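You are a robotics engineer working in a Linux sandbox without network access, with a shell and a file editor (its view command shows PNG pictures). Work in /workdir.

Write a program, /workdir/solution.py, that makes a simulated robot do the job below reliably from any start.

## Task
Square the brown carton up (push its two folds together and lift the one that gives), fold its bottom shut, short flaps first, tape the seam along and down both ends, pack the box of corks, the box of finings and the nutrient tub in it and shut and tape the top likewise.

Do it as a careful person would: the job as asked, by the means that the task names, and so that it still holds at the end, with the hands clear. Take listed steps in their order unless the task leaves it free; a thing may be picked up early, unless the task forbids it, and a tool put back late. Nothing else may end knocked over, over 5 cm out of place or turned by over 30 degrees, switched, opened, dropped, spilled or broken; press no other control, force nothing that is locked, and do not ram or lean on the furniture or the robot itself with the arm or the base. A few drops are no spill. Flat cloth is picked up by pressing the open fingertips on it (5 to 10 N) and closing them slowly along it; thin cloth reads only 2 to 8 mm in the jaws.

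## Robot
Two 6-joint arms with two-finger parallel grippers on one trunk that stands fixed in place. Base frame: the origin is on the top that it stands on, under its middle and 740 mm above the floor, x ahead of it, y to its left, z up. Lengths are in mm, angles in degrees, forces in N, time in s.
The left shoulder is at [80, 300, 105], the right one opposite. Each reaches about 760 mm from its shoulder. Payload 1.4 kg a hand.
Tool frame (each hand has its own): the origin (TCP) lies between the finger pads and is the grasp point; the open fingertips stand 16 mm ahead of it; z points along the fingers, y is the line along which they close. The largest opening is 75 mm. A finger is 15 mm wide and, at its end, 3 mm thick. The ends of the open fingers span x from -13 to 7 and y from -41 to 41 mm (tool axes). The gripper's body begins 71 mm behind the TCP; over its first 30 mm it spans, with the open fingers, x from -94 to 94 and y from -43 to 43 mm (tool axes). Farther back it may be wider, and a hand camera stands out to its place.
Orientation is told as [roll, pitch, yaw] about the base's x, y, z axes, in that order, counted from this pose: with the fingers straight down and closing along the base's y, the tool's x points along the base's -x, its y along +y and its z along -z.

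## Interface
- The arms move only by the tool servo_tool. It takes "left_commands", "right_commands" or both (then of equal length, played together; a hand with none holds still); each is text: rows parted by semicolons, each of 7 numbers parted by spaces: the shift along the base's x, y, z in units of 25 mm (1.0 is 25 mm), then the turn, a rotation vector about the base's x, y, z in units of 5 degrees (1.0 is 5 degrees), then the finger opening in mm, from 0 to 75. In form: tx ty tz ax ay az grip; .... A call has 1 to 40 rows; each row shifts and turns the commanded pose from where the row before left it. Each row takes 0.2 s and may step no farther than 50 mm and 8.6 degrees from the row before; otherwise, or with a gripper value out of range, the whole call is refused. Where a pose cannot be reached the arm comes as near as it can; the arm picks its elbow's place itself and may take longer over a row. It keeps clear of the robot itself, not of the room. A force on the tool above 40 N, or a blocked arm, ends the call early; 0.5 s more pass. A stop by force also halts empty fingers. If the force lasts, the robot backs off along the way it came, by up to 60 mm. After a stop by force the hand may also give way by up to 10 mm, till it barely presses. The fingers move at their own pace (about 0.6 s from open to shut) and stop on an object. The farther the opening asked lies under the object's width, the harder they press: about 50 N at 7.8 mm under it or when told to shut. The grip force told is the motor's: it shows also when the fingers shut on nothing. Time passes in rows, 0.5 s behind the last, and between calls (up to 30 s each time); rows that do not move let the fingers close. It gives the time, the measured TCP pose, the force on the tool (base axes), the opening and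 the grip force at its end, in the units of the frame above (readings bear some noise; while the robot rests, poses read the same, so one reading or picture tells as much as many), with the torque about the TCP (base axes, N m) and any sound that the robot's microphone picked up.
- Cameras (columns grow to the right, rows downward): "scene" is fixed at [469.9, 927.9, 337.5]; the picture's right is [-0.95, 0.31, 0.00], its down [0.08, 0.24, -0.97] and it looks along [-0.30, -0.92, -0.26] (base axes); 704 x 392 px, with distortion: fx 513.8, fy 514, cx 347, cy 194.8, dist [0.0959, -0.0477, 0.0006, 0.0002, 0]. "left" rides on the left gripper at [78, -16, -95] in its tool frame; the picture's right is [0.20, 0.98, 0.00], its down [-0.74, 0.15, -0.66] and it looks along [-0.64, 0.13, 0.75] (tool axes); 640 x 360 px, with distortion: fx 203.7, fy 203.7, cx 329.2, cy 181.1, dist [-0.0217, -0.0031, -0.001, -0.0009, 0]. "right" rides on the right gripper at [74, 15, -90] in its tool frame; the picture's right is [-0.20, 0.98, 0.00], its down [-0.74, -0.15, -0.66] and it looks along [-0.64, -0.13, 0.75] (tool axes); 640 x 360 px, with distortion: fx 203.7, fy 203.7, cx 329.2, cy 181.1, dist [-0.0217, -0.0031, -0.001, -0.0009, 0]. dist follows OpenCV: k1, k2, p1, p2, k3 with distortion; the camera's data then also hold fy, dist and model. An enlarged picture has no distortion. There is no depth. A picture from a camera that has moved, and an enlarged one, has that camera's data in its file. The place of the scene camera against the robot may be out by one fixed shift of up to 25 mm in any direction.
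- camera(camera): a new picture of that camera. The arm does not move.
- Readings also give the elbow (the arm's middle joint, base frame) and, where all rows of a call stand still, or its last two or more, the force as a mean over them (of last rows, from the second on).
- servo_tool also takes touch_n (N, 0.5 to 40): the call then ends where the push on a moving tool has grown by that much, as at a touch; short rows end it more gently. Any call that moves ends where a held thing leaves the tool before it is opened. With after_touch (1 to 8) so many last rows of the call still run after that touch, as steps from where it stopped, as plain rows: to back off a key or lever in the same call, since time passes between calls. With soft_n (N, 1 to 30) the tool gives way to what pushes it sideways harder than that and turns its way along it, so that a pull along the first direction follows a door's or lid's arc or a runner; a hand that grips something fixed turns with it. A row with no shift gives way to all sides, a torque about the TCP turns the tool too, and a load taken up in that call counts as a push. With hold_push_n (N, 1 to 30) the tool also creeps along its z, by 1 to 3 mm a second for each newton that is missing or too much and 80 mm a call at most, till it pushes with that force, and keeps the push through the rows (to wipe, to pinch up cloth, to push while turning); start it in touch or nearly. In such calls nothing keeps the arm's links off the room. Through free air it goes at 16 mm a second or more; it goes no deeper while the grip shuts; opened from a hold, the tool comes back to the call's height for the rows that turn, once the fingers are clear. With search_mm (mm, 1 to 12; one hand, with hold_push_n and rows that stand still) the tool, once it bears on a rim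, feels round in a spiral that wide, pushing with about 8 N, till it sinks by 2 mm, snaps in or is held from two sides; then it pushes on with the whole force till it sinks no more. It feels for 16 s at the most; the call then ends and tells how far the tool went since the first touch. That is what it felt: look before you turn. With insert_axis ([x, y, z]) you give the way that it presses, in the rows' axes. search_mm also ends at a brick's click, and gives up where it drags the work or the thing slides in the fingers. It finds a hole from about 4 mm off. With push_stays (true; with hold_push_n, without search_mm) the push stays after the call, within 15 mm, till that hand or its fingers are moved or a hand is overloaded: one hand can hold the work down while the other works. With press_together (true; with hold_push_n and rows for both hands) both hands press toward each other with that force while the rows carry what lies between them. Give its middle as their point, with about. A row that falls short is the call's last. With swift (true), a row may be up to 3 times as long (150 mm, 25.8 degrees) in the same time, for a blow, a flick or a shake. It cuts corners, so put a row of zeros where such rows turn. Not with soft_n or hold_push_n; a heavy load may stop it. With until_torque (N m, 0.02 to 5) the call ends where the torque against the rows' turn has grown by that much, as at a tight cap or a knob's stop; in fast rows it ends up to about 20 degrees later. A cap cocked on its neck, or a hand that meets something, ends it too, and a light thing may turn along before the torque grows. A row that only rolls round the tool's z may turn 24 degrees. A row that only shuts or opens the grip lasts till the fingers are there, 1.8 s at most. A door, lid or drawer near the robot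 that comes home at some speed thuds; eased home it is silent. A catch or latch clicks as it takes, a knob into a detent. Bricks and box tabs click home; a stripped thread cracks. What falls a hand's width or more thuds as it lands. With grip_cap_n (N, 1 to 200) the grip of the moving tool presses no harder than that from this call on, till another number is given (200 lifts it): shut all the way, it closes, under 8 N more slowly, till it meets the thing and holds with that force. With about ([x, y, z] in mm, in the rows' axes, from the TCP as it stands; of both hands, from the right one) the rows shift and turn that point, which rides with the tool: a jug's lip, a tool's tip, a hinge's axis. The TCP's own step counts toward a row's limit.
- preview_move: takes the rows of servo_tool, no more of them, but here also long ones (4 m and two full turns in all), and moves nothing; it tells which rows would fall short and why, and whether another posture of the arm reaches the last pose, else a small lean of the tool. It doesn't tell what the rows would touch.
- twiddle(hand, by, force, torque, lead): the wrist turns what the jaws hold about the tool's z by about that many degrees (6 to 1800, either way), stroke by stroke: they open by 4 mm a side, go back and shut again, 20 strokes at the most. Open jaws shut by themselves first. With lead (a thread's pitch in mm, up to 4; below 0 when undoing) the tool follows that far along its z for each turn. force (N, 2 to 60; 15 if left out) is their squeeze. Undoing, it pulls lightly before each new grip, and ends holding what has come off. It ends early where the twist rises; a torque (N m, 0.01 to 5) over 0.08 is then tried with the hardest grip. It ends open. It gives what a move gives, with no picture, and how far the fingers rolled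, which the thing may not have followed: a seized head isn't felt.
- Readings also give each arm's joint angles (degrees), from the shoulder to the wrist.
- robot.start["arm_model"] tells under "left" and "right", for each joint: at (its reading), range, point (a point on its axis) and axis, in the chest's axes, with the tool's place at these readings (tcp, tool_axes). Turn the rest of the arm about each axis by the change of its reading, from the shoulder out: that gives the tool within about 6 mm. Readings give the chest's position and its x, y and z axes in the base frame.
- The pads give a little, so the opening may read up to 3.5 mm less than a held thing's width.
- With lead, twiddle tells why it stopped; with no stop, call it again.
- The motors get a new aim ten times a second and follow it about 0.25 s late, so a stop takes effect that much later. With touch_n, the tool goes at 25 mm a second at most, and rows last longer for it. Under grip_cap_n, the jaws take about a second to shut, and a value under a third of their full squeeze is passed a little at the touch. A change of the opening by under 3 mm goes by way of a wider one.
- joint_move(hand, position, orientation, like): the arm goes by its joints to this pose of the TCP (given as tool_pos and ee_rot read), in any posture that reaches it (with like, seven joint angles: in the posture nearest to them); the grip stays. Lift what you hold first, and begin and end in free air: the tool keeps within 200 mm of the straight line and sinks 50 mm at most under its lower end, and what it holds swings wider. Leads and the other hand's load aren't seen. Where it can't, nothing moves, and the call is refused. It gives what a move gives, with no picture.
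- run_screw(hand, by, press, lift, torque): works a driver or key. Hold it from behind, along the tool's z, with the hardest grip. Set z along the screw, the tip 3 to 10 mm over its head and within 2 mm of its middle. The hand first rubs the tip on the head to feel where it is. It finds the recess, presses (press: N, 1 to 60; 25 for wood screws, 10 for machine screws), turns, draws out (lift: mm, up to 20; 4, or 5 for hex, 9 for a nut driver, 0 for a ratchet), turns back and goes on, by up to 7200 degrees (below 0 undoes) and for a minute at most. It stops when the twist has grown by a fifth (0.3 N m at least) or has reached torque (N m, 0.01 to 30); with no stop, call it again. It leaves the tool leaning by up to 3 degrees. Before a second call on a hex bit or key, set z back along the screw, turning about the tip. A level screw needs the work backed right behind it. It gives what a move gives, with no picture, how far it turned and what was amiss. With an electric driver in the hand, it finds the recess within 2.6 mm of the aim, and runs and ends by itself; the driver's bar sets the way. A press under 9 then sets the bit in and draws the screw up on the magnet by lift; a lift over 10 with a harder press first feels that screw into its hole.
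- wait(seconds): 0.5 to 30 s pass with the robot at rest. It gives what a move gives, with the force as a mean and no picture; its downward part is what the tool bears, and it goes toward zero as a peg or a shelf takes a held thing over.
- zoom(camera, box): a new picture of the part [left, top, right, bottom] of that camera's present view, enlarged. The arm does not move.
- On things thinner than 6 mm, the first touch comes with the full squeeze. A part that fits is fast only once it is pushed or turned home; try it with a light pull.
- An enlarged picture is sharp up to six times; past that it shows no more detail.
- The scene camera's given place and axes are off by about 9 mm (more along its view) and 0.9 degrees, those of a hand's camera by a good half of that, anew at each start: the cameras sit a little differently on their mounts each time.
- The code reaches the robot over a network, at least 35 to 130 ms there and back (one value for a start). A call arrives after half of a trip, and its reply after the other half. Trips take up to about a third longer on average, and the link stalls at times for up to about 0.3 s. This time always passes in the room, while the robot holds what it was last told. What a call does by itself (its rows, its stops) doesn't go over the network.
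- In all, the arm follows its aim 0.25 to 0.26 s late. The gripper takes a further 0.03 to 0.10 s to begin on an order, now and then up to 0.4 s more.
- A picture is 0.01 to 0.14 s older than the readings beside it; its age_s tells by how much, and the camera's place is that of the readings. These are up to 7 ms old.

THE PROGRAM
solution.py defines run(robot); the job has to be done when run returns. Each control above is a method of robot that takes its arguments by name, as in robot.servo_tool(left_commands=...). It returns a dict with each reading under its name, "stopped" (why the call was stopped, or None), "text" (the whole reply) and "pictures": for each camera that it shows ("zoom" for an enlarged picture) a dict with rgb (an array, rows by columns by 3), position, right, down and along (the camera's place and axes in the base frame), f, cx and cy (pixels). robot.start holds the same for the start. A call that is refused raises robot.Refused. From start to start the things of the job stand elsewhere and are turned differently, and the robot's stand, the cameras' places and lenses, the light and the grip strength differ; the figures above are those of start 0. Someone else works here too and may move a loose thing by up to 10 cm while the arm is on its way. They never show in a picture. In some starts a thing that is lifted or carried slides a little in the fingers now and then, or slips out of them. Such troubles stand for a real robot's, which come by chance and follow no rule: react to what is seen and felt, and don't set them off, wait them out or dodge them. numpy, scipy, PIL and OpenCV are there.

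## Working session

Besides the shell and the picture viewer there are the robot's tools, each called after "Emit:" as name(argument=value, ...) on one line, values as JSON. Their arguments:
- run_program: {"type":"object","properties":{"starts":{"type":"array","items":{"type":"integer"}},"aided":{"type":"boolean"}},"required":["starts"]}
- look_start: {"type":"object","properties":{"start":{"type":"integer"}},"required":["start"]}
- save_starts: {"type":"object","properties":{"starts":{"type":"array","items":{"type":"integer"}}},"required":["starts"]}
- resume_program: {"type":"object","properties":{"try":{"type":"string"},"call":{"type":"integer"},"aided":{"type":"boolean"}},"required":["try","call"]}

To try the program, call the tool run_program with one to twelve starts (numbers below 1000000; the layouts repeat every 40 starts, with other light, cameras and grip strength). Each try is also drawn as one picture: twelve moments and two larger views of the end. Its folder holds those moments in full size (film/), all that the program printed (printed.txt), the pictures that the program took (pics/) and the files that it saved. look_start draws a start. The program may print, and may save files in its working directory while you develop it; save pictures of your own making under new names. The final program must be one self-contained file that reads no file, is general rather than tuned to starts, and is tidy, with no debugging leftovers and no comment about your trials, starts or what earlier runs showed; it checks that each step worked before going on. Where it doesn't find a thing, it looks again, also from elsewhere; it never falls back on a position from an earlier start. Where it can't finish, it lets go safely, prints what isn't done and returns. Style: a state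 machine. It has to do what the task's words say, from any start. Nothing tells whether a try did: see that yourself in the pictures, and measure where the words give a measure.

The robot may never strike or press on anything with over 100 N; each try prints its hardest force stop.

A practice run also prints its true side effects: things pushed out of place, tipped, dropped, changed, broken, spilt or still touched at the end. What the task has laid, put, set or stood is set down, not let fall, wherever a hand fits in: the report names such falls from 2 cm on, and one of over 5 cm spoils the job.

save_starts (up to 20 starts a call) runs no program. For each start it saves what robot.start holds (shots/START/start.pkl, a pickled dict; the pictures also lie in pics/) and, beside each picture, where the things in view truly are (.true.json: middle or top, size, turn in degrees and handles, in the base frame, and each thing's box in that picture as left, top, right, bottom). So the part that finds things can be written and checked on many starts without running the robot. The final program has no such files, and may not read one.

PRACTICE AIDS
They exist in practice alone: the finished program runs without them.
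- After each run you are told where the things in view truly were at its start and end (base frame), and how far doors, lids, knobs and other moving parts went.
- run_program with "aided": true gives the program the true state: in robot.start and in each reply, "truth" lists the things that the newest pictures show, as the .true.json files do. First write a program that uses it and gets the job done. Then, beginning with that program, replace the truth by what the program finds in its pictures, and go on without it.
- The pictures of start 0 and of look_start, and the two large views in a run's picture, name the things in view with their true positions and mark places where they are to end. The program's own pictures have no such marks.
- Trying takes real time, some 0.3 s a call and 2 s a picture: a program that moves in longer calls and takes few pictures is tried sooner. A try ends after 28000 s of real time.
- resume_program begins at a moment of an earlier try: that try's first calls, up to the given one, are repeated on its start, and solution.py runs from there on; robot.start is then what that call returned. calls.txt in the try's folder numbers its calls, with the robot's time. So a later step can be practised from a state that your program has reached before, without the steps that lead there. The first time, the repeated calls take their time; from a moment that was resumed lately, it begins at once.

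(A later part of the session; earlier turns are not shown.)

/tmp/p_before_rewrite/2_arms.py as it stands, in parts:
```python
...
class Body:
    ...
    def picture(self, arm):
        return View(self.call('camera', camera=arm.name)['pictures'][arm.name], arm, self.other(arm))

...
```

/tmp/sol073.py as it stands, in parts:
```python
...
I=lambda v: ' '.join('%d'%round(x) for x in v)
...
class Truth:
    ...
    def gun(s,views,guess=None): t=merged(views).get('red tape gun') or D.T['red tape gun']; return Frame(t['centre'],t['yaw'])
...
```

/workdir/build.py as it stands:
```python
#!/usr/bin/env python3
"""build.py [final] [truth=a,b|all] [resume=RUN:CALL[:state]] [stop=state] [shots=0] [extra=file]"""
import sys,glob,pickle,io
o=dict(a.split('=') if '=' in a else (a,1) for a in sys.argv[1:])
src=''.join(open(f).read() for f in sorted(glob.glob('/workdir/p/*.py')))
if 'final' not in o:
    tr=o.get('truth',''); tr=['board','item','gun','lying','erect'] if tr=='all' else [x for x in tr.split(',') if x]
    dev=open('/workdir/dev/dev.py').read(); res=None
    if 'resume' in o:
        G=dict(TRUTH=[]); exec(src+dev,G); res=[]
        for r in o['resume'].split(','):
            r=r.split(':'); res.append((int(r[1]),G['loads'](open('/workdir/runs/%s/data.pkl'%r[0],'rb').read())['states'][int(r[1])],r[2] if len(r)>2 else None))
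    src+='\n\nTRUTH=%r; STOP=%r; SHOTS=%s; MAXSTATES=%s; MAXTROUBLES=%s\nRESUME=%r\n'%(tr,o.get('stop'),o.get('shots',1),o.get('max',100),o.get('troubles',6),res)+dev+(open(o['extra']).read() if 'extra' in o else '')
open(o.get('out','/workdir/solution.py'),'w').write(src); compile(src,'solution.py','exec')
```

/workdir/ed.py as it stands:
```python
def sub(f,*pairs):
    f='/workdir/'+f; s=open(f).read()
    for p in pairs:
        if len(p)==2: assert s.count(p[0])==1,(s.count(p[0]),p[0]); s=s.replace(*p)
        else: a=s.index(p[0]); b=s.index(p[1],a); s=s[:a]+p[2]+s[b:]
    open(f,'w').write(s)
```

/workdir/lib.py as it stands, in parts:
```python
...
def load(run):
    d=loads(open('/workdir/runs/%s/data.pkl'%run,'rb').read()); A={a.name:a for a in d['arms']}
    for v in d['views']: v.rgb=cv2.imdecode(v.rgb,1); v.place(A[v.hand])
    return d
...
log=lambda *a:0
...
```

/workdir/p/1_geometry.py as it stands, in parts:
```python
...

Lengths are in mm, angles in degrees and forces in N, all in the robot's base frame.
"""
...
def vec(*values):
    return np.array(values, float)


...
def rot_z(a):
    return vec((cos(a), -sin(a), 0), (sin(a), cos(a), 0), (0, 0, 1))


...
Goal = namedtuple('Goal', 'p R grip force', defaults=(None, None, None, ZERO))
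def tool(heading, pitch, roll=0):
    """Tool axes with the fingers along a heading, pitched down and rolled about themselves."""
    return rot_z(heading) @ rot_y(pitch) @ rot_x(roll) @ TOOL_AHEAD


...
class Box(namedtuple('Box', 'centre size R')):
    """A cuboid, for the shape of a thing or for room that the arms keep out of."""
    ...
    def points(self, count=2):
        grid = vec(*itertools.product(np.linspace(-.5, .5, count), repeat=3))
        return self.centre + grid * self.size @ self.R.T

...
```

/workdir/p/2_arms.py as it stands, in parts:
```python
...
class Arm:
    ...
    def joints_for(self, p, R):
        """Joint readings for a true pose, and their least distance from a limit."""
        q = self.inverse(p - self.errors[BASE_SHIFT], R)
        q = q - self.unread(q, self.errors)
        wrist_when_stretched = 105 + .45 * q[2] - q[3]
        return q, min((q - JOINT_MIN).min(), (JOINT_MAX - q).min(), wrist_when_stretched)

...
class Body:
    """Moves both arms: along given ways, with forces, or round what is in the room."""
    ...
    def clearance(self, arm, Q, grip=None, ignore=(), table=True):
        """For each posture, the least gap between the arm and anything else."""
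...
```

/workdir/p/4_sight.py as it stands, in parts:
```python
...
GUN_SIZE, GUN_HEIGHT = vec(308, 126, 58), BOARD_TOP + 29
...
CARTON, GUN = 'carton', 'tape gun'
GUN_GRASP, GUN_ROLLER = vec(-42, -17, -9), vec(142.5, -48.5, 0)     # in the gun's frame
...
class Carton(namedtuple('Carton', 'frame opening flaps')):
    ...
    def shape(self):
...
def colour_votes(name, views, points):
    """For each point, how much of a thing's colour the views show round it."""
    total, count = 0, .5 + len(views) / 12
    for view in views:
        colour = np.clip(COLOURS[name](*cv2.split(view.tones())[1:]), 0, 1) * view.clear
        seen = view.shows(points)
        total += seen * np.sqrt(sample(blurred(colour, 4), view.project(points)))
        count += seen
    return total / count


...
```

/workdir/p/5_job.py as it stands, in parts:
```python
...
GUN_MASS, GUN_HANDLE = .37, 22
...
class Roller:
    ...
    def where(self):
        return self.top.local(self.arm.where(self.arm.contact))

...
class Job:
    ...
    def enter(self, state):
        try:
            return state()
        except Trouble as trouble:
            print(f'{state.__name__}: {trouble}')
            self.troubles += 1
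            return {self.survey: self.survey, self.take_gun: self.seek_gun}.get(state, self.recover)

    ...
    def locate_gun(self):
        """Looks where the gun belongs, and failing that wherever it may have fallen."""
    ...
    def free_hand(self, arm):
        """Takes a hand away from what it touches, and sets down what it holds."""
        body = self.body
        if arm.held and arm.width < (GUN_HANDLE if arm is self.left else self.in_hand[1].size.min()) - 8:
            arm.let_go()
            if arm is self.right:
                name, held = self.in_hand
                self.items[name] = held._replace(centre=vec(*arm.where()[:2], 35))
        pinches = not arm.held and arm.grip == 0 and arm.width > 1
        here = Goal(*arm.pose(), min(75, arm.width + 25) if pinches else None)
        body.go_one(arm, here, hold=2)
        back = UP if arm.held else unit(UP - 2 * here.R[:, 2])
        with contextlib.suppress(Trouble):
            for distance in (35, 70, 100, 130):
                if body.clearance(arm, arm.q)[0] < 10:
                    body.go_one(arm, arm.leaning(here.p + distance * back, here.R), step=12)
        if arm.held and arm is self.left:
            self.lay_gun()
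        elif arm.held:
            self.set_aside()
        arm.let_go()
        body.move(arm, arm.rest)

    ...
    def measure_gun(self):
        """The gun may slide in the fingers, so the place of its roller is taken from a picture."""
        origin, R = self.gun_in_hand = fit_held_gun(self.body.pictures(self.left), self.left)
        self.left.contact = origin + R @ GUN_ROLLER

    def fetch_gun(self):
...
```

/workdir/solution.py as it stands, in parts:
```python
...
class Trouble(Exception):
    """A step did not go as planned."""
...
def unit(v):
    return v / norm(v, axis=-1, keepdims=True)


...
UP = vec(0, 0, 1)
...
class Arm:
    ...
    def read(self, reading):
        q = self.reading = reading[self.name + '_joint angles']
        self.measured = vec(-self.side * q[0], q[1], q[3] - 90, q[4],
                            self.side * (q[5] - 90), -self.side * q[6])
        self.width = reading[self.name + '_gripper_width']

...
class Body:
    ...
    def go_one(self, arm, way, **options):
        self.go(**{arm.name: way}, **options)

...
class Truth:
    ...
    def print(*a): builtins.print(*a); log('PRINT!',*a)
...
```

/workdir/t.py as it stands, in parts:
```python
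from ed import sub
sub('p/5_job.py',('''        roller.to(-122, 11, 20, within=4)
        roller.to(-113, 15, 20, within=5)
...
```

```bash
cd /workdir; cat > /tmp/e.py <<'EOF'
import sys; sys.path.insert(0,'/workdir')
from ed import sub
sub('p/5_job.py',
('''        body.go_one(arm, here, hold=2)
        back = UP if arm.held else unit(UP - 2 * here.R[:, 2])
''','''        back = UP if arm.held else unit(UP - 2 * here.R[:, 2])
        with contextlib.suppress(Trouble):      # the stop for a thing that has slipped out may come only now
            body.go_one(arm, here, hold=2)
'''),
('''        """The gun may slide in the fingers, so the place of its roller is taken from a picture."""
''','''        """The gun may slide in the fingers, so the place of its roller is taken from a picture."""
        if self.left.width < GUN_HANDLE - 8:
            raise Trouble('the tape gun has slipped out of the fingers')
'''))
EOF
python3 /tmp/e.py; cat p/3_cameras.py; ./build.py final; python3 -m pyflakes solution.py; awk 'length>120{print FILENAME": "FNR}' solution.py; python3 - <<'EOF'
import re,ast,collections
s=open('/workdir/solution.py').read(); t=ast.parse(s)
names=set()
for n in ast.walk(t):
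    if isinstance(n,(ast.FunctionDef,ast.ClassDef)): names.add(n.name)
    elif isinstance(n,ast.Name) and isinstance(n.ctx,ast.Store): names.add(n.id)
    elif isinstance(n,ast.Attribute) and isinstance(n.ctx,ast.Store): names.add(n.attr)
loads={n.id for n in ast.walk(t) if isinstance(n,ast.Name) and isinstance(n.ctx,ast.Load)}|{n.attr for n in ast.walk(t) if isinstance(n,ast.Attribute) and isinstance(n.ctx,ast.Load)}
print('unused',names-loads)
for f in ast.walk(t):
    if isinstance(f,ast.FunctionDef):
        st={n.id for n in ast.walk(f) if isinstance(n,ast.Name) and isinstance(n.ctx,ast.Store)}|{a.arg for a in f.args.args}; ld={n.id for n in ast.walk(f) if isinstance(n,ast.Name) and isinstance(n.ctx,ast.Load)}
        if st-ld-{'_','self'}: print(f.name,st-ld-{'_','self'})
EOF
```

```text
# --------------------------------------------------------------------------------------------
# The hand cameras, and the calibration of the arms from their pictures
# --------------------------------------------------------------------------------------------

OPEN_TIPS = vec((5, -38.5, 13.8), (5, 38.5, 13.8))


def blurred(image, width):
    return cv2.GaussianBlur(image, (0, 0), width) if width > .5 else image


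def sample(image, pixels):
    """The values of an image at an array of pixels; zero outside of it."""
    count = pixels.size // 2
    rows = np.zeros((count // 512 + 1, 512, 2), np.float32)
    rows.reshape(-1, 2)[:count] = np.clip(pixels.reshape(-1, 2), -9, 9999)
    values = cv2.remap(image, rows, None, cv2.INTER_LINEAR)
    return values.reshape(-1, *image.shape[2:])[:count].reshape(pixels.shape[:-1] + image.shape[2:])


class View:
    """A picture of a hand camera, with the place that it was taken from."""

    def __init__(self, picture, arm, other):
        self.rgb = np.ascontiguousarray(picture['rgb'], np.uint8)
        self.focal = vec(picture['f'], picture.get('fy', picture['f']))
        self.middle = vec(picture['cx'], picture['cy'])
        self.distortion = vec(*picture.get('dist', np.zeros(5)))
        self.hand, self.q, self.opening = arm.name, arm.measured, arm.width
        self.other_arm = other.balls(other.measured)
        self.place(arm)

    def place(self, arm):
        """Works out where the camera was, and which pixels show the robot itself."""
        self.eye, self.R = arm.camera_pose(self.q)
        place, axes = arm.mount()
        robot = np.zeros(self.rgb.shape[:2], np.uint8)
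        jaw, slide = self.opening / 2, 45 + .375 * self.opening
        finger = vec(*[(x, jaw + y, z) for x, thick, z in (
            (7, 3, 15), (-7, 3, 15), (7, 24, -36), (-55, 24, -33), (7, 24, -52), (-55, 24, -52))
            for y in (0, thick)])
        palm = Box(vec(-55, 0, -64), vec(76, 2 * slide, 28), np.eye(3)).points(4)
        for part in (finger, finger * (1, -1, 1), palm):
            outline = self.lens((part - place) @ axes).astype(np.int32)
            cv2.fillConvexPoly(robot, cv2.convexHull(outline), 1)
        centres, radii = self.other_arm
        around = unit(Box(ZERO, vec(1, 1, 1), np.eye(3)).points(4))
        for centre, radius in zip(centres[0], radii):
            ball = (centre + radius * around - self.eye) @ self.R
            if unit(ball)[:, 2].min() > .3:
                cv2.fillConvexPoly(robot, cv2.convexHull(self.lens(ball).astype(np.int32)), 1)
        self.clear = cv2.dilate(robot, np.ones((9, 9), np.uint8)) == 0

    def lens(self, points):
        """Pixels of points in the camera's own frame."""
        depth = np.maximum(points[..., 2], 1e-3)
        x, y = points[..., 0] / depth, points[..., 1] / depth
        k1, k2, p1, p2, k3 = self.distortion
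        r = np.minimum(x * x + y * y, 4)
        scale = 1 + r * (k1 + r * (k2 + r * k3)) + np.clip(2 * p1 * y + 2 * p2 * x, -.1, .1)
        return np.stack([x * scale + p2 * r, y * scale + p1 * r], -1) * self.focal + self.middle

    def project(self, points):
        return self.lens((points - self.eye) @ self.R)

    def rays(self, pixels):
        """Directions of pixels in the camera's own frame."""
        K = vec((self.focal[0], 0, self.middle[0]), (0, self.focal[1], self.middle[1]), (0, 0, 1))
        flat = cv2.undistortPointsIter(np.array(pixels, float).reshape(-1, 1, 2), K, self.distortion,
                                       None, None, (cv2.TERM_CRITERIA_COUNT, 20, 0)).reshape(-1, 2)
        return unit(np.c_[flat, np.ones(len(flat))])

    def shows(self, points):
        """Which points lie in the picture and are not covered by the robot."""
        ahead = unit(points - self.eye) @ self.R[:, 2] > .45
        return ahead & (sample(self.clear.astype(np.uint8), self.project(points)) > 0)

    def scale(self, points):
        """Pixels per mm at some points."""
        return self.focal[0] / np.median((points - self.eye) @ self.R[:, 2])

    def tones(self):
        """Logarithms of brightness, of red over green and of green over blue."""
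        red, green, blue = cv2.split(np.log(blurred(self.rgb.astype(np.float32), .7) + 6))
        return cv2.merge([(red + green + blue) / 3, red - green, green - blue])

    @cached_property
    def edges(self):
        """How clear an edge each pixel is, as a vector at twice the angle of its gradient."""
        tones = self.tones()
        gx, gy = (cv2.Sobel(tones, cv2.CV_32F, *order, scale=1 / 8) for order in ((1, 0), (0, 1)))
        xx, yy, xy = (gx * gx).sum(2), (gy * gy).sum(2), (gx * gy).sum(2)
        weight = self.clear / (.5 * (xx + yy) + blurred(xx + yy, 2) + .025**2)
        return cv2.merge([(xx - yy) * weight, 2 * xy * weight])

    @lru_cache(44)
    def soft_edges(self, blur):
        return blurred(self.edges, blur) * max(1, blur)**.5


def tip_pixels(arm, view, errors):
    place, axes = arm.mount(errors)
    return view.lens((OPEN_TIPS - place) @ axes)


def find_tips(arm, views):
    """Pixels of the two open fingertips: the top of what stays dark in all pictures."""
    steady = np.percentile([view.rgb[..., 0] for view in views], 75, axis=0).astype(np.float32)
    tips = []
    for u, v in tip_pixels(arm, views[0], np.zeros(ERRORS)).astype(int):
        patch = cv2.resize(steady[v - 35:v + 40, u - 40:u + 40], None, fx=4, fy=4,
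                           interpolation=cv2.INTER_CUBIC)
        dark = patch < np.percentile(patch, (3, 60)).mean()
        _, labels, stats, _ = cv2.connectedComponentsWithStats(dark.astype(np.uint8))
        rows, columns = np.nonzero(labels == 1 + stats[1:, cv2.CC_STAT_AREA].argmax())
        top = vec(columns[rows < rows.min() + 8].mean(), rows.min())
        tips.append((u - 40, v - 35) + (top + .5) / 4 - .5)
    return np.array(tips)


def off_plane(u, v, baseline):
    """By how much, in radians, two rays fail to lie in one plane with their baseline."""
    return (np.cross(u, v) * baseline).sum(1) / np.sqrt(
        (np.cross(baseline, u)**2).sum(1) + (np.cross(baseline, v)**2).sum(1))


def match_features(views):
    """Rows of (view, other view, ray in the one, ray in the other) for spots seen in both."""
    sift = cv2.SIFT_create(1500, contrastThreshold=.015, enable_precise_upscale=True)
    features, matches = {}, []
    for i, view in enumerate(views):
        mask = cv2.erode(view.clear.astype(np.uint8), np.ones((21, 21), np.uint8))
        spots, looks = sift.detectAndCompute(cv2.cvtColor(view.rgb, cv2.COLOR_RGB2GRAY), mask)
        if len(spots) > 2:
            features[i] = view.rays([s.pt for s in spots]), np.sqrt(looks / looks.sum(1, keepdims=True))
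    for i, j in itertools.combinations(features, 2):
        unlike = np.sqrt(np.maximum(0, 2 - 2 * features[i][1] @ features[j][1].T))
        nearest = unlike.argmin(1)
        best, second = np.partition(unlike, 1, axis=1)[:, :2].T
        sure = (best < np.minimum(.4, .75 * second)) & (unlike.argmin(0)[nearest] == np.arange(len(best)))
        here, there = features[i][0][sure], features[j][0][nearest[sure]]
        u, v, baseline = here @ views[i].R.T, there @ views[j].R.T, unit(views[j].eye - views[i].eye)
        likely = (np.abs(off_plane(u, v, baseline)) < .2) & (u @ baseline > v @ baseline - .15)
        matches.append(np.c_[np.full((len(u), 2), (i, j)), here, there][likely])
    return np.vstack(matches)


def calibrate(arms, views):
    """Fits the errors of both arms' models so that all pictures agree. Tells if they do."""
    spread = np.r_[.5, .4, .5, 3, 3, 4, 4, 4, 4, .4, .4, .3, 30, 30, 30,
                   1e-4, .02, .05, .1, .15, 1e-4, 1e-4, .03, .03, .05, .08, 1e-4]
    owner = np.array([int(view.hand == arms[1].name) for view in views])
    own_views = [[view for view in views if view.hand == arm.name] for arm in arms]
    tips = [find_tips(arm, seen) for arm, seen in zip(arms, own_views)]
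    matches = match_features(views)
    first, second = matches[:, :2].astype(int).T
    nudges = np.eye(ERRORS) * 1e-3

    def prior(k, errors):
        """The errors are small, the tips are where they are seen, and at home the TCP reads true."""
        arm = arms[k]
        home = vec(-8 * arm.side, 22, -10, 78, 0, 0)
        return np.r_[errors / spread, 2 * (tip_pixels(arm, own_views[k][0], errors) - tips[k]).ravel(),
                     (arm.pose(home, errors)[0] - arm.chain(home)[0] - (2, 0, -1)) / (3, 3, 1.5)]

    errors = np.zeros((2, ERRORS))
    for tolerance in (.06, .03, .015, .008, .004, .003, .002, .002):
        poses = [arms[k].camera_pose(view.q, errors[k]) for k, view in zip(owner, views)]
        eyes, axes = map(np.array, zip(*poses))
        pose_slope = np.zeros((len(views), 6, 2, ERRORS))
        for (i, k), (n, nudge) in itertools.product(enumerate(owner), enumerate(nudges)):
            p, R = arms[k].camera_pose(views[i].q, errors[k] + nudge)
            pose_slope[i, :, k, n] = np.r_[p - eyes[i], np.radians(turn_of(R @ axes[i].T))] / 1e-3
        u = np.einsum('nij,nj->ni', axes[first], matches[:, 2:5])
        v = np.einsum('nij,nj->ni', axes[second], matches[:, 5:8])
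        baseline = eyes[second] - eyes[first]
        miss = off_plane(u, v, baseline)
        slope = np.zeros((len(miss), len(views), 6))
        rows = np.arange(len(miss))
        for n, d in enumerate(np.eye(3) * 1e-5):
            slope[rows, second, n] = (off_plane(u, v, baseline + d) - miss) / 1e-5
            slope[rows, first, n] = -slope[rows, second, n]
            slope[rows, first, n + 3] = (off_plane(u + np.cross(d, u), v, baseline) - miss) / 1e-5
            slope[rows, second, n + 3] = (off_plane(u, v + np.cross(d, v), baseline) - miss) / 1e-5
        slope = slope.reshape(len(miss), -1) @ pose_slope.reshape(-1, 2 * ERRORS)
        stiffness, pull = np.zeros((2, ERRORS, 2, ERRORS)), np.zeros((2, ERRORS))
        for k in (0, 1):
            doubt = prior(k, errors[k])
            J = np.array([prior(k, errors[k] + nudge) - doubt for nudge in nudges]) / 1e-3
            stiffness[k, :, k], pull[k] = J @ J.T, J @ doubt
        change = np.zeros(2 * ERRORS)
        for _ in range(5):
            weight = (min(2.5 * tolerance, .02) * (1 + ((miss + slope @ change) / tolerance)**2))**-2
            change = -np.linalg.solve(slope.T * weight @ slope + stiffness.reshape(2 * ERRORS, -1),
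                                      slope.T @ (weight * miss) + pull.ravel())
        errors = errors + change.reshape(2, ERRORS)
    for arm, fitted, seen in zip(arms, errors, own_views):
        arm.errors = fitted
        arm.p, arm.R = arm.pose(arm.q)
        for view in seen:
            view.place(arm)
    agreeing = np.bincount(owner[first] + owner[second], np.abs(miss) < .004, 3)
    return agreeing.min() > 100
unused {'__init__', '_', '__add__', '__call__'}
python3.13: No module named pyflakes
```

```bash
cd /workdir; cat > /tmp/e.py <<'EOF'
import sys; sys.path.insert(0,'/workdir')
from ed import sub
sub('p/4_sight.py',('    total, count = 0, .5 + len(views) / 12\n','    total, count = np.zeros(points.shape[:-1]), .5 + len(views) / 12\n'))
sub('p/5_job.py',('''        except Trouble as trouble:
            print(''','''        except (Trouble, ValueError) as trouble:        # a fit to pictures that show too little has no solution
            print('''))
sub('p/1_geometry.py',('''Lengths are in mm''','''The arms are first calibrated from the pictures of their hand cameras. The three things are set
aside, the carton is squared up and stood on its top flaps, and its bottom is folded and taped.
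It is then turned over, packed, shut and taped, and the tape gun goes back where it lay.

Lengths are in mm'''))
EOF
python3 /tmp/e.py; cat > t16.py <<'EOF'
exec(open('lib.py').read())
d=load('072_start4020'); st=[int(l.split()[1]) for l in open('runs/072_start4020/log.txt') if l.startswith('==') and l.split()[2] in('seek_gun','recover')]
V=[v for v in d['views'] if st[0]<v.n<=st[1] and v.hand=='left']
n=max(k for k in d['states'] if k<V[0].n); j=loads(d['states'][n])[0]; it=itertools.cycle(V)
for a in j.body.arms: a.aim_lost=False; a.rows_told=0
def play(s,paths,**k):
    for a,p in paths.items():
        a.q=a.measured=p[-1][0]
        if 'tip_gun_over' in [f.name for f in traceback.extract_stack()]: print(I(a.where()),len(p),a.grip,s.clearance(a,[x[0] for x in p],None,(GUN,)).min().round())
import traceback
Body.play=play; Body.pictures=lambda s,*a:[next(it)]
_f=find_fallen_gun; cnt=[]
def find_fallen_gun(v):
    cnt.append(1)
    if len(cnt)==1: r=_f(v); print('fallen',r.centre.round(),r.R[:,2].round(1)); return r
    return Box(vec(460,230,41),GUN_SIZE,rot_z(200))
j.locate_gun(); print(j.gun.origin,j.gun.yaw)
g=Goal(j.gun(*GUN_GRASP), tool(j.gun.yaw + 180, 90), 56); print('reach',j.left.joints_for(g.p,g.R)[1],g.p)
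for f in (find_gun,_f,find_flat):
    try: f([])
    except Trouble as t: print(t)
EOF
OMP_NUM_THREADS=1 python3 t16.py
```

```text
fallen [469. 180.  50.] [ 0.1 -1.   0. ]
440 136 165 20 0 6.0
433 216 164 34 0 1.0
[460. 230.  41.] -160.00000000000003
reach 8.935497529446664 [493.7 260.3  32. ]
the tape gun is not to be seen
the tape gun is not to be seen
the carton is not to be seen
```

```bash
cd /workdir; ./build.py && OMP_NUM_THREADS=1 timeout 400 python3 dry.py 3 1; ./build.py final; cp solution.py /workdir/final_a.py.txt; wc solution.py; awk 'length>120{print FNR}' solution.py; grep -n "open(\|truth\|pickle" solution.py
```

```text
The job is done.
3 calls 393 check_gun 
  2198  13117 108740 solution.py
```

Emit:
run_program(starts=[6001,6003,6005,6008,6010,6014,6016,6026,6027,6029,6036,6039], aided=false)

```text
start 6001: the program ran to its end; ended at 1275 s after 608 calls; force stops 0; side effects: none; picture: runs/075_start6001/film.png
truly, at the start (base frame, mm): brown carton middle [297.0, 96.0, 14.0], turned 96.0 degrees; box of corks middle [273.0, -126.0, 37.0], turned 155.0 degrees; brown carton inside top [341.0, 101.0, 91.0], turned 96.0 degrees; box of finings middle [447.0, -68.0, 40.0], turned 170.0 degrees; nutrient tub middle [385.0, -186.0, 44.0], turned -158.0 degrees; brown carton back bottom flap middle [370.0, 254.0, 23.0], turned to 0.0 degrees (shut 90.0, open 0.0); brown carton back wall middle [281.0, 245.0, 23.0], turned to 178.0 degrees (shut 90.0, open 0.0); packing board middle [303.0, 201.0, 6.0], turned 90.0 degrees; brown carton front bottom flap middle [385.0, 105.0, 14.0], turned to 0.0 degrees (shut 90.0, open 0.0); brown carton back top flap middle [193.0, 236.0, 23.0], turned to 0.0 degrees (shut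 90.0, open 0.0); brown carton left bottom flap middle [385.0, 70.0, 20.0], turned to 0.0 degrees (shut 90.0, open 0.0); red tape gun middle [300.0, 514.0, 41.0], turned -175.0 degrees; brown carton left wall middle [301.0, 61.0, 20.0], turned to 2.0 degrees (shut 90.0, open 0.0); brown carton front top flap middle [209.0, 87.0, 14.0], turned to 0.0 degrees (shut 90.0, open 0.0); brown carton left top flap middle [216.0, 52.0, 20.0], turned to 0.0 degrees (shut 90.0, open 0.0)
truly, at the end (base frame, mm): brown carton middle [298.0, 129.0, 64.0], turned 11.0 degrees; packing board middle [303.0, 202.0, 6.0], turned 90.0 degrees; brown carton front top flap middle [306.0, 91.0, 115.0], turned to 90.1 degrees (shut 90.0, open 0.0); red tape gun middle [300.0, 515.0, 41.0], turned -175.0 degrees; brown carton right top flap middle [388.0, 66.0, 111.0], turned to 90.0 degrees (shut 90.0, open 0.0); brown carton left top flap middle [243.0, 41.0, 111.0], turned to 90.0 degrees (shut 90.0, open 0.0); brown carton front bottom flap middle [306.0, 91.0, 14.0], turned to 90.0 degrees (shut 90.0, open 0.0); brown carton right wall middle [426.0, 75.0, 64.0], turned to 87.6 degrees (shut 90.0, open 0.0); brown carton back top flap middle [326.0, 16.0, 115.0], turned to 90.3 degrees (shut 90.0, open 0.0); brown carton back wall middle [333.0, -21.0, 64.0], turned to 92.4 degrees (shut 90.0, open 0.0); brown carton left wall middle [206.0, 32.0, 64.0], turned to 87.6 degrees (shut 90.0, open 0.0)
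truly, parts that move: brown carton back bottom flap turns from 90 (shut) to 0 (open) degrees: 0 at the start, -1.3 to 90.3 on the way, 90 at the end; brown carton back wall turns from 90 (shut) to 0 (open) degrees: 178 at the start, 45 to 178 on the way, 92.4 at the end; brown carton front bottom flap turns from 90 (shut) to 0 (open) degrees: 0 at the start, -0.1 to 90.4 on the way, 90 at the end; brown carton back top flap turns from 90 (shut) to 0 (open) degrees: 0 at the start, -1.5 to 90.3 on the way, 90.3 at the end; brown carton left bottom flap turns from 90 (shut) to 0 (open) degrees: 0 at the start, 0 to 148 on the way, 89.7 at the end; brown carton left wall turns from 90 (shut) to 0 (open) degrees: 2 at the start, 2 to 135 on the way, 87.6 at the end; brown carton front top flap turns from 90 (shut) to 0 (open) degrees: 0 at the start, 0 to 90.4 on the way, 90.1 at the end; brown carton left top flap turns from 90 (shut) to 0 (open) degrees: 0 at the start, -2.2 to 115.4 on the way, 90 at the end
The job is done.

start 6003: the program ran to its end; ended at 1610 s after 843 calls; force stops 0; side effects: none; picture: runs/075_start6003/film.png
truly, at the start (base frame, mm): brown carton middle [282.0, -45.0, 14.0], turned 93.0 degrees; box of corks middle [243.0, -228.0, 37.0], turned 163.0 degrees; brown carton inside top [327.0, -43.0, 91.0], turned 93.0 degrees; box of finings middle [372.0, -369.0, 40.0], turned 73.0 degrees; nutrient tub middle [288.0, -348.0, 44.0], turned 116.0 degrees; red tape gun middle [321.0, 313.0, 41.0], turned -174.0 degrees; brown carton right bottom flap middle [358.0, 144.0, 16.0], turned to -0.0 degrees (shut 90.0, open 0.0); brown carton back bottom flap middle [363.0, 109.0, 23.0], turned to 0.0 degrees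 (shut 90.0, open 0.0); brown carton right wall middle [273.0, 140.0, 16.0], turned to 2.0 degrees (shut 90.0, open 0.0); brown carton back wall middle [275.0, 105.0, 23.0], turned to 178.0 degrees (shut 90.0, open 0.0); brown carton left bottom flap middle [369.0, -76.0, 20.0], turned to 0.0 degrees (shut 90.0, open 0.0); brown carton left wall middle [284.0, -80.0, 20.0], turned to 2.0 degrees (shut 90.0, open 0.0); brown carton front bottom flap middle [371.0, -41.0, 14.0], turned to 0.0 degrees (shut 90.0, open 0.0); brown carton back top flap middle [186.0, 101.0, 23.0], turned to 0.0 degrees (shut 90.0, open 0.0); brown carton left top flap middle [199.0, -84.0, 20.0], turned to 0.0 degrees (shut 90.0, open 0.0); packing board middle [328.0, 0.0, 6.0], turned 91.0 degrees
truly, at the end (base frame, mm): brown carton middle [299.0, 124.0, 64.0], turned 11.0 degrees; red tape gun middle [313.0, 313.0, 41.0], turned -174.0 degrees; brown carton front top flap middle [307.0, 87.0, 115.0], turned to 90.1 degrees (shut 90.0, open 0.0); brown carton right top flap middle [390.0, 63.0, 111.0], turned to 90.0 degrees (shut 90.0, open 0.0); brown carton left top flap middle [245.0, 36.0, 111.0], turned to 90.0 degrees (shut 90.0, open 0.0); brown carton front bottom flap middle [307.0, 87.0, 14.0], turned to 90.0 degrees (shut 90.0, open 0.0); brown carton right wall middle [427.0, 72.0, 64.0], turned to 87.4 degrees (shut 90.0, open 0.0); brown carton back top flap middle [328.0, 12.0, 115.0], turned to 90.3 degrees (shut 90.0, open 0.0); brown carton back wall middle [336.0, -25.0, 64.0], turned to 92.6 degrees (shut 90.0, open 0.0); brown carton left wall middle [208.0, 27.0, 64.0], turned to 87.4 degrees (shut 90.0, open 0.0); packing board middle [328.0, 1.0, 6.0],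 turned 91.0 degrees
truly, parts that move: brown carton right bottom flap turns from 90 (shut) to 0 (open) degrees: -0 at the start, -0 to 146.6 on the way, 89.7 at the end; brown carton back bottom flap turns from 90 (shut) to 0 (open) degrees: 0 at the start, -1.7 to 90.3 on the way, 90 at the end; brown carton right wall turns from 90 (shut) to 0 (open) degrees: 2 at the start, 2 to 135 on the way, 87.4 at the end; brown carton back wall turns from 90 (shut) to 0 (open) degrees: 178 at the start, 45 to 178 on the way, 92.6 at the end; brown carton left bottom flap turns from 90 (shut) to 0 (open) degrees: 0 at the start, 0 to 148.3 on the way, 89.7 at the end; brown carton left wall turns from 90 (shut) to 0 (open) degrees: 2 at the start, 2 to 135 on the way, 87.4 at the end; brown carton front bottom flap turns from 90 (shut) to 0 (open) degrees: 0 at the start, -0.4 to 90.3 on the way, 90 at the end; brown carton back top flap turns from 90 (shut) to 0 (open) degrees: 0 at the start, -1.4 to 90.3 on the way, 90.3 at the end
make_room: a move ended early (stopped in row 6 (right hand): the held thing left the tool; the commanded pose is now the measured one)
take_gun: a move ended early (stopped in row 16 (left hand): the held thing left the tool; the commanded pose is now the measured one)
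The job is done.

start 6005: the program ran to its end; ended at 1204 s after 604 calls; force stops 0; side effects: none; picture: runs/075_start6005/film.png
truly, at the start (base frame, mm): brown carton middle [342.0, 143.0, 14.0], turned 89.0 degrees; box of corks middle [136.0, -65.0, 33.0], turned 75.0 degrees; brown carton inside top [387.0, 143.0, 91.0], turned 89.0 degrees; box of finings middle [345.0, -98.0, 40.0], turned -74.0 degrees; nutrient tub middle [465.0, -60.0, 44.0], turned 5.0 degrees; brown carton back bottom flap middle [433.0, 292.0, 23.0], turned to 0.0 degrees (shut 90.0, open 0.0); brown carton back wall middle [344.0, 293.0, 23.0], turned to 178.0 degrees (shut 90.0, open 0.0); brown carton right bottom flap middle [430.0, 327.0, 16.0], turned to -0.0 degrees (shut 90.0, open 0.0); packing board middle [323.0, 219.0, 6.0], turned 89.0 degrees; brown carton back top flap middle [255.0, 294.0, 23.0], turned to 0.0 degrees (shut 90.0, open 0.0); brown carton front bottom flap middle [431.0, 142.0, 14.0], turned to 0.0 degrees (shut 90.0, open 0.0); brown carton left bottom flap middle [427.0, 107.0, 20.0], turned to 0.0 degrees (shut 90.0, open 0.0); brown carton left wall middle [342.0, 108.0, 20.0], turned to 2.0 degrees (shut 90.0, open 0.0); brown carton front top flap middle [253.0, 144.0, 14.0], turned to 0.0 degrees (shut 90.0, open 0.0); brown carton left top flap middle [257.0, 109.0, 20.0], turned to 0.0 degrees (shut 90.0, open 0.0); red tape gun middle [324.0, 531.0, 41.0], turned -176.0 degrees
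truly, at the end (base frame, mm): brown carton middle [301.0, 132.0, 64.0], turned 12.0 degrees; packing board middle [323.0, 219.0, 6.0], turned 89.0 degrees; brown carton front top flap middle [309.0, 95.0, 115.0], turned to 90.2 degrees (shut 90.0, open 0.0); red tape gun middle [322.0, 533.0, 41.0], turned -175.0 degrees; brown carton right top flap middle [392.0, 71.0, 111.0], turned to 90.0 degrees (shut 90.0, open 0.0); brown carton front bottom flap middle [309.0, 95.0, 14.0], turned to 90.0 degrees (shut 90.0, open 0.0); brown carton right wall middle [429.0, 80.0, 64.0], turned to 87.5 degrees (shut 90.0, open 0.0); brown carton back top flap middle [330.0, 20.0, 115.0], turned to 90.3 degrees (shut 90.0, open 0.0); brown carton left wall middle [210.0, 35.0, 64.0], turned to 87.5 degrees (shut 90.0, open 0.0); brown carton back wall middle [338.0, -17.0, 64.0], turned to 92.5 degrees (shut 90.0, open 0.0); brown carton back bottom flap middle [330.0, 20.0, 14.0], turned to 90.0 degrees (shut 90.0, open 0.0)
truly, parts that move: brown carton back bottom flap turns from 90 (shut) to 0 (open) degrees: 0 at the start, -1.4 to 90.3 on the way, 90 at the end; brown carton back wall turns from 90 (shut) to 0 (open) degrees: 178 at the start, 45 to 178 on the way, 92.5 at the end; brown carton right bottom flap turns from 90 (shut) to 0 (open) degrees: -0 at the start, -0 to 147.9 on the way, 89.7 at the end; brown carton back top flap turns from 90 (shut) to 0 (open) degrees: 0 at the start, -0.5 to 90.3 on the way, 90.3 at the end; brown carton front bottom flap turns from 90 (shut) to 0 (open) degrees: 0 at the start, 0 to 90.4 on the way, 90 at the end; brown carton left bottom flap turns from 90 (shut) to 0 (open) degrees: 0 at the start, 0 to 148.6 on the way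, 89.7 at the end; brown carton left wall turns from 90 (shut) to 0 (open) degrees: 2 at the start, 2 to 135 on the way, 87.5 at the end; brown carton front top flap turns from 90 (shut) to 0 (open) degrees: 0 at the start, -0.1 to 90.4 on the way, 90.2 at the end
The job is done.

start 6008: the program ran to its end; ended at 1272 s after 623 calls; force stops 0; side effects: none; picture: runs/075_start6008/film.png
truly, at the start (base frame, mm): brown carton middle [331.0, 157.0, 14.0], turned 87.0 degrees; box of corks middle [221.0, -16.0, 37.0], turned 28.0 degrees; brown carton inside top [375.0, 154.0, 91.0], turned 87.0 degrees; box of finings middle [82.0, -17.0, 18.0], turned -84.0 degrees; nutrient tub middle [219.0, -147.0, 44.0], turned 99.0 degrees; brown carton back bottom flap middle [429.0, 301.0, 23.0], turned to 0.0 degrees (shut 90.0, open 0.0); brown carton back wall middle [340.0, 306.0, 23.0], turned to 178.0 degrees (shut 90.0, open 0.0); packing board middle [315.0, 233.0, 6.0], turned 87.0 degrees; brown carton back top flap middle [251.0, 312.0, 23.0], turned to 0.0 degrees (shut 90.0, open 0.0); brown carton front bottom flap middle [420.0, 151.0, 14.0], turned to 0.0 degrees (shut 90.0, open 0.0); brown carton left bottom flap middle [414.0, 117.0, 20.0], turned to 0.0 degrees (shut 90.0, open 0.0); brown carton left wall middle [329.0, 122.0, 20.0], turned to 2.0 degrees (shut 90.0, open 0.0); brown carton front top flap middle [242.0, 162.0, 14.0], turned to 0.0 degrees (shut 90.0, open 0.0); brown carton left top flap middle [244.0, 127.0, 20.0], turned to 0.0 degrees (shut 90.0, open 0.0); red tape gun middle [331.0, 545.0, 41.0], turned -178.0 degrees
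truly, at the end (base frame, mm): brown carton middle [302.0, 124.0, 64.0], turned 10.0 degrees; packing board middle [315.0, 233.0, 6.0], turned 87.0 degrees; brown carton front top flap middle [309.0, 87.0, 115.0], turned to 90.2 degrees (shut 90.0, open 0.0); red tape gun middle [327.0, 548.0, 41.0], turned -178.0 degrees; brown carton right top flap middle [391.0, 61.0, 111.0], turned to 90.0 degrees (shut 90.0, open 0.0); brown carton left top flap middle [246.0, 38.0, 111.0], turned to 90.0 degrees (shut 90.0, open 0.0); brown carton front bottom flap middle [309.0, 87.0, 14.0], turned to 90.0 degrees (shut 90.0, open 0.0); brown carton right wall middle [429.0, 69.0, 64.0], turned to 87.6 degrees (shut 90.0, open 0.0); brown carton back top flap middle [328.0, 12.0, 115.0], turned to 90.3 degrees (shut 90.0, open 0.0); brown carton back wall middle [335.0, -26.0, 64.0], turned to 92.4 degrees (shut 90.0, open 0.0); brown carton left wall middle [209.0, 30.0, 64.0], turned to 87.6 degrees (shut 90.0, open 0.0); brown carton back bottom flap middle [328.0, 12.0, 14.0], turned to 90.0 degrees (shut 90.0, open 0.0)
truly, parts that move: brown carton back bottom flap turns from 90 (shut) to 0 (open) degrees: 0 at the start, -1.6 to 90.3 on the way, 90 at the end; brown carton back wall turns from 90 (shut) to 0 (open) degrees: 178 at the start, 45 to 178 on the way, 92.4 at the end; brown carton back top flap turns from 90 (shut) to 0 (open) degrees: 0 at the start, -1.3 to 90.3 on the way, 90.3 at the end; brown carton front bottom flap turns from 90 (shut) to 0 (open) degrees: 0 at the start, 0 to 90.4 on the way, 90 at the end; brown carton left bottom flap turns from 90 (shut) to 0 (open) degrees: 0 at the start, 0 to 147.8 on the way, 89.7 at the end; brown carton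 left wall turns from 90 (shut) to 0 (open) degrees: 2 at the start, 2 to 135 on the way, 87.6 at the end; brown carton front top flap turns from 90 (shut) to 0 (open) degrees: 0 at the start, -0.5 to 90.4 on the way, 90.2 at the end; brown carton left top flap turns from 90 (shut) to 0 (open) degrees: 0 at the start, -1.4 to 117.5 on the way, 90 at the end
The job is done.

start 6010: the program ran to its end; ended at 1298 s after 629 calls; force stops 0; side effects: none; picture: runs/075_start6010/film.png
truly, at the start (base frame, mm): brown carton middle [315.0, 70.0, 14.0], turned 82.0 degrees; box of corks middle [264.0, -85.0, 37.0], turned 166.0 degrees; brown carton inside top [359.0, 64.0, 91.0], turned 82.0 degrees; box of finings middle [129.0, -108.0, 36.0], turned 47.0 degrees; nutrient tub middle [350.0, -195.0, 44.0], turned -117.0 degrees; brown carton right bottom flap middle [424.0, 242.0, 16.0], turned to -0.0 degrees (shut 90.0, open 0.0); brown carton right wall middle [340.0, 254.0, 16.0], turned to 2.0 degrees (shut 90.0, open 0.0); brown carton back bottom flap middle [423.0, 207.0, 23.0], turned to 0.0 degrees (shut 90.0, open 0.0); brown carton back wall middle [335.0, 219.0, 23.0], turned to 178.0 degrees (shut 90.0, open 0.0); brown carton right top flap middle [255.0, 265.0, 16.0], turned to -0.0 degrees (shut 90.0, open 0.0); brown carton back top flap middle [247.0, 230.0, 23.0], turned to 0.0 degrees (shut 90.0, open 0.0); red tape gun middle [325.0, 448.0, 41.0], turned -176.0 degrees; packing board middle [321.0, 135.0, 6.0], turned 89.0 degrees; brown carton front bottom flap middle [403.0, 58.0, 14.0], turned to 0.0 degrees (shut 90.0, open 0.0); brown carton left bottom flap middle [395.0, 24.0, 20.0], turned to 0.0 degrees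 (shut 90.0, open 0.0); brown carton left wall middle [311.0, 35.0, 20.0], turned to 2.0 degrees (shut 90.0, open 0.0)
truly, at the end (base frame, mm): brown carton middle [303.0, 131.0, 64.0], turned 10.0 degrees; red tape gun middle [326.0, 448.0, 41.0], turned -176.0 degrees; brown carton front top flap middle [309.0, 94.0, 115.0], turned to 90.1 degrees (shut 90.0, open 0.0); packing board middle [321.0, 135.0, 6.0], turned 89.0 degrees; brown carton right top flap middle [392.0, 67.0, 111.0], turned to 90.0 degrees (shut 90.0, open 0.0); brown carton left top flap middle [246.0, 45.0, 111.0], turned to 90.0 degrees (shut 90.0, open 0.0); brown carton right wall middle [429.0, 75.0, 64.0], turned to 87.7 degrees (shut 90.0, open 0.0); brown carton back top flap middle [328.0, 19.0, 115.0], turned to 90.3 degrees (shut 90.0, open 0.0); brown carton left wall middle [209.0, 37.0, 64.0], turned to 87.7 degrees (shut 90.0, open 0.0); brown carton back wall middle [335.0, -19.0, 64.0], turned to 92.3 degrees (shut 90.0, open 0.0); brown carton back bottom flap middle [328.0, 19.0, 14.0], turned to 90.0 degrees (shut 90.0, open 0.0)
truly, parts that move: brown carton right bottom flap turns from 90 (shut) to 0 (open) degrees: -0 at the start, -0 to 148.3 on the way, 89.7 at the end; brown carton right wall turns from 90 (shut) to 0 (open) degrees: 2 at the start, 2 to 135 on the way, 87.7 at the end; brown carton back bottom flap turns from 90 (shut) to 0 (open) degrees: 0 at the start, -1.4 to 90.3 on the way, 90 at the end; brown carton back wall turns from 90 (shut) to 0 (open) degrees: 178 at the start, 45 to 178 on the way, 92.3 at the end; brown carton right top flap turns from 90 (shut) to 0 (open) degrees: -0 at the start, -0 to 148.7 on the way, 90 at the end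; brown carton back top flap turns from 90 (shut) to 0 (open) degrees: 0 at the start, -1 to 90.3 on the way, 90.3 at the end; brown carton front bottom flap turns from 90 (shut) to 0 (open) degrees: 0 at the start, 0 to 90.4 on the way, 90 at the end; brown carton left bottom flap turns from 90 (shut) to 0 (open) degrees: 0 at the start, 0 to 147.6 on the way, 89.7 at the end
The job is done.

start 6014: the program ran to its end; ended at 1726 s after 818 calls; force stops 0; side effects: none; picture: runs/075_start6014/film.png
truly, at the start (base frame, mm): box of corks middle [239.0, -222.0, 37.0], turned 116.0 degrees; brown carton inside top [348.0, 111.0, 91.0], turned -173.0 degrees; box of finings middle [517.0, -118.0, 28.0], turned 90.0 degrees; nutrient tub middle [343.0, -174.0, 44.0], turned -165.0 degrees; brown carton left bottom flap middle [377.0, 156.0, 20.0], turned to 0.0 degrees (shut 90.0, open 0.0); brown carton front bottom flap middle [342.0, 155.0, 14.0], turned to 0.0 degrees (shut 90.0, open 0.0); packing board middle [323.0, 162.0, 6.0], turned 91.0 degrees; red tape gun middle [312.0, 475.0, 41.0], turned -174.0 degrees; brown carton left wall middle [388.0, 71.0, 20.0], turned to 2.0 degrees (shut 90.0, open 0.0); brown carton back bottom flap middle [193.0, 135.0, 23.0], turned to 0.0 degrees (shut 90.0, open 0.0); brown carton front top flap middle [365.0, -21.0, 14.0], turned to 0.0 degrees (shut 90.0, open 0.0); brown carton left top flap middle [399.0, -13.0, 20.0], turned to 0.0 degrees (shut 90.0, open 0.0); brown carton right bottom flap middle [159.0, 127.0, 16.0], turned to -0.0 degrees (shut 90.0, open 0.0); brown carton back top flap middle [216.0, -41.0, 23.0], turned to 0.0 degrees (shut 90.0, open 0.0); brown carton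 back wall middle [205.0, 47.0, 23.0], turned to 178.0 degrees (shut 90.0, open 0.0)
truly, at the end (base frame, mm): brown carton middle [298.0, 128.0, 64.0], turned 10.0 degrees; red tape gun middle [314.0, 477.0, 41.0], turned -174.0 degrees; brown carton front top flap middle [305.0, 90.0, 115.0], turned to 90.1 degrees (shut 90.0, open 0.0); packing board middle [322.0, 162.0, 6.0], turned 91.0 degrees; brown carton right top flap middle [388.0, 64.0, 111.0], turned to 90.0 degrees (shut 90.0, open 0.0); brown carton left top flap middle [242.0, 41.0, 111.0], turned to 90.0 degrees (shut 90.0, open 0.0); brown carton front bottom flap middle [305.0, 90.0, 14.0], turned to 90.0 degrees (shut 90.0, open 0.0); brown carton right wall middle [425.0, 73.0, 64.0], turned to 87.5 degrees (shut 90.0, open 0.0); brown carton back top flap middle [325.0, 15.0, 115.0], turned to 90.3 degrees (shut 90.0, open 0.0); brown carton back wall middle [332.0, -22.0, 64.0], turned to 92.5 degrees (shut 90.0, open 0.0); brown carton left wall middle [205.0, 32.0, 64.0], turned to 87.5 degrees (shut 90.0, open 0.0)
truly, parts that move: brown carton left bottom flap turns from 90 (shut) to 0 (open) degrees: 0 at the start, 0 to 148.1 on the way, 89.7 at the end; brown carton front bottom flap turns from 90 (shut) to 0 (open) degrees: 0 at the start, 0 to 90.4 on the way, 90 at the end; brown carton left wall turns from 90 (shut) to 0 (open) degrees: 2 at the start, 2 to 135 on the way, 87.5 at the end; brown carton back bottom flap turns from 90 (shut) to 0 (open) degrees: 0 at the start, -1.3 to 90.3 on the way, 90 at the end; brown carton front top flap turns from 90 (shut) to 0 (open) degrees: 0 at the start, -0.1 to 90.4 on the way, 90.1 at the end; brown carton left top flap turns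 from 90 (shut) to 0 (open) degrees: 0 at the start, -1.5 to 116.6 on the way, 90 at the end; brown carton right bottom flap turns from 90 (shut) to 0 (open) degrees: -0 at the start, -0.2 to 145.2 on the way, 89.7 at the end; brown carton back top flap turns from 90 (shut) to 0 (open) degrees: 0 at the start, -0.3 to 90.3 on the way, 90.3 at the end
The job is done.

start 6016: the program ran to its end; ended at 1270 s after 619 calls; force stops 0; side effects: none; picture: runs/075_start6016/film.png
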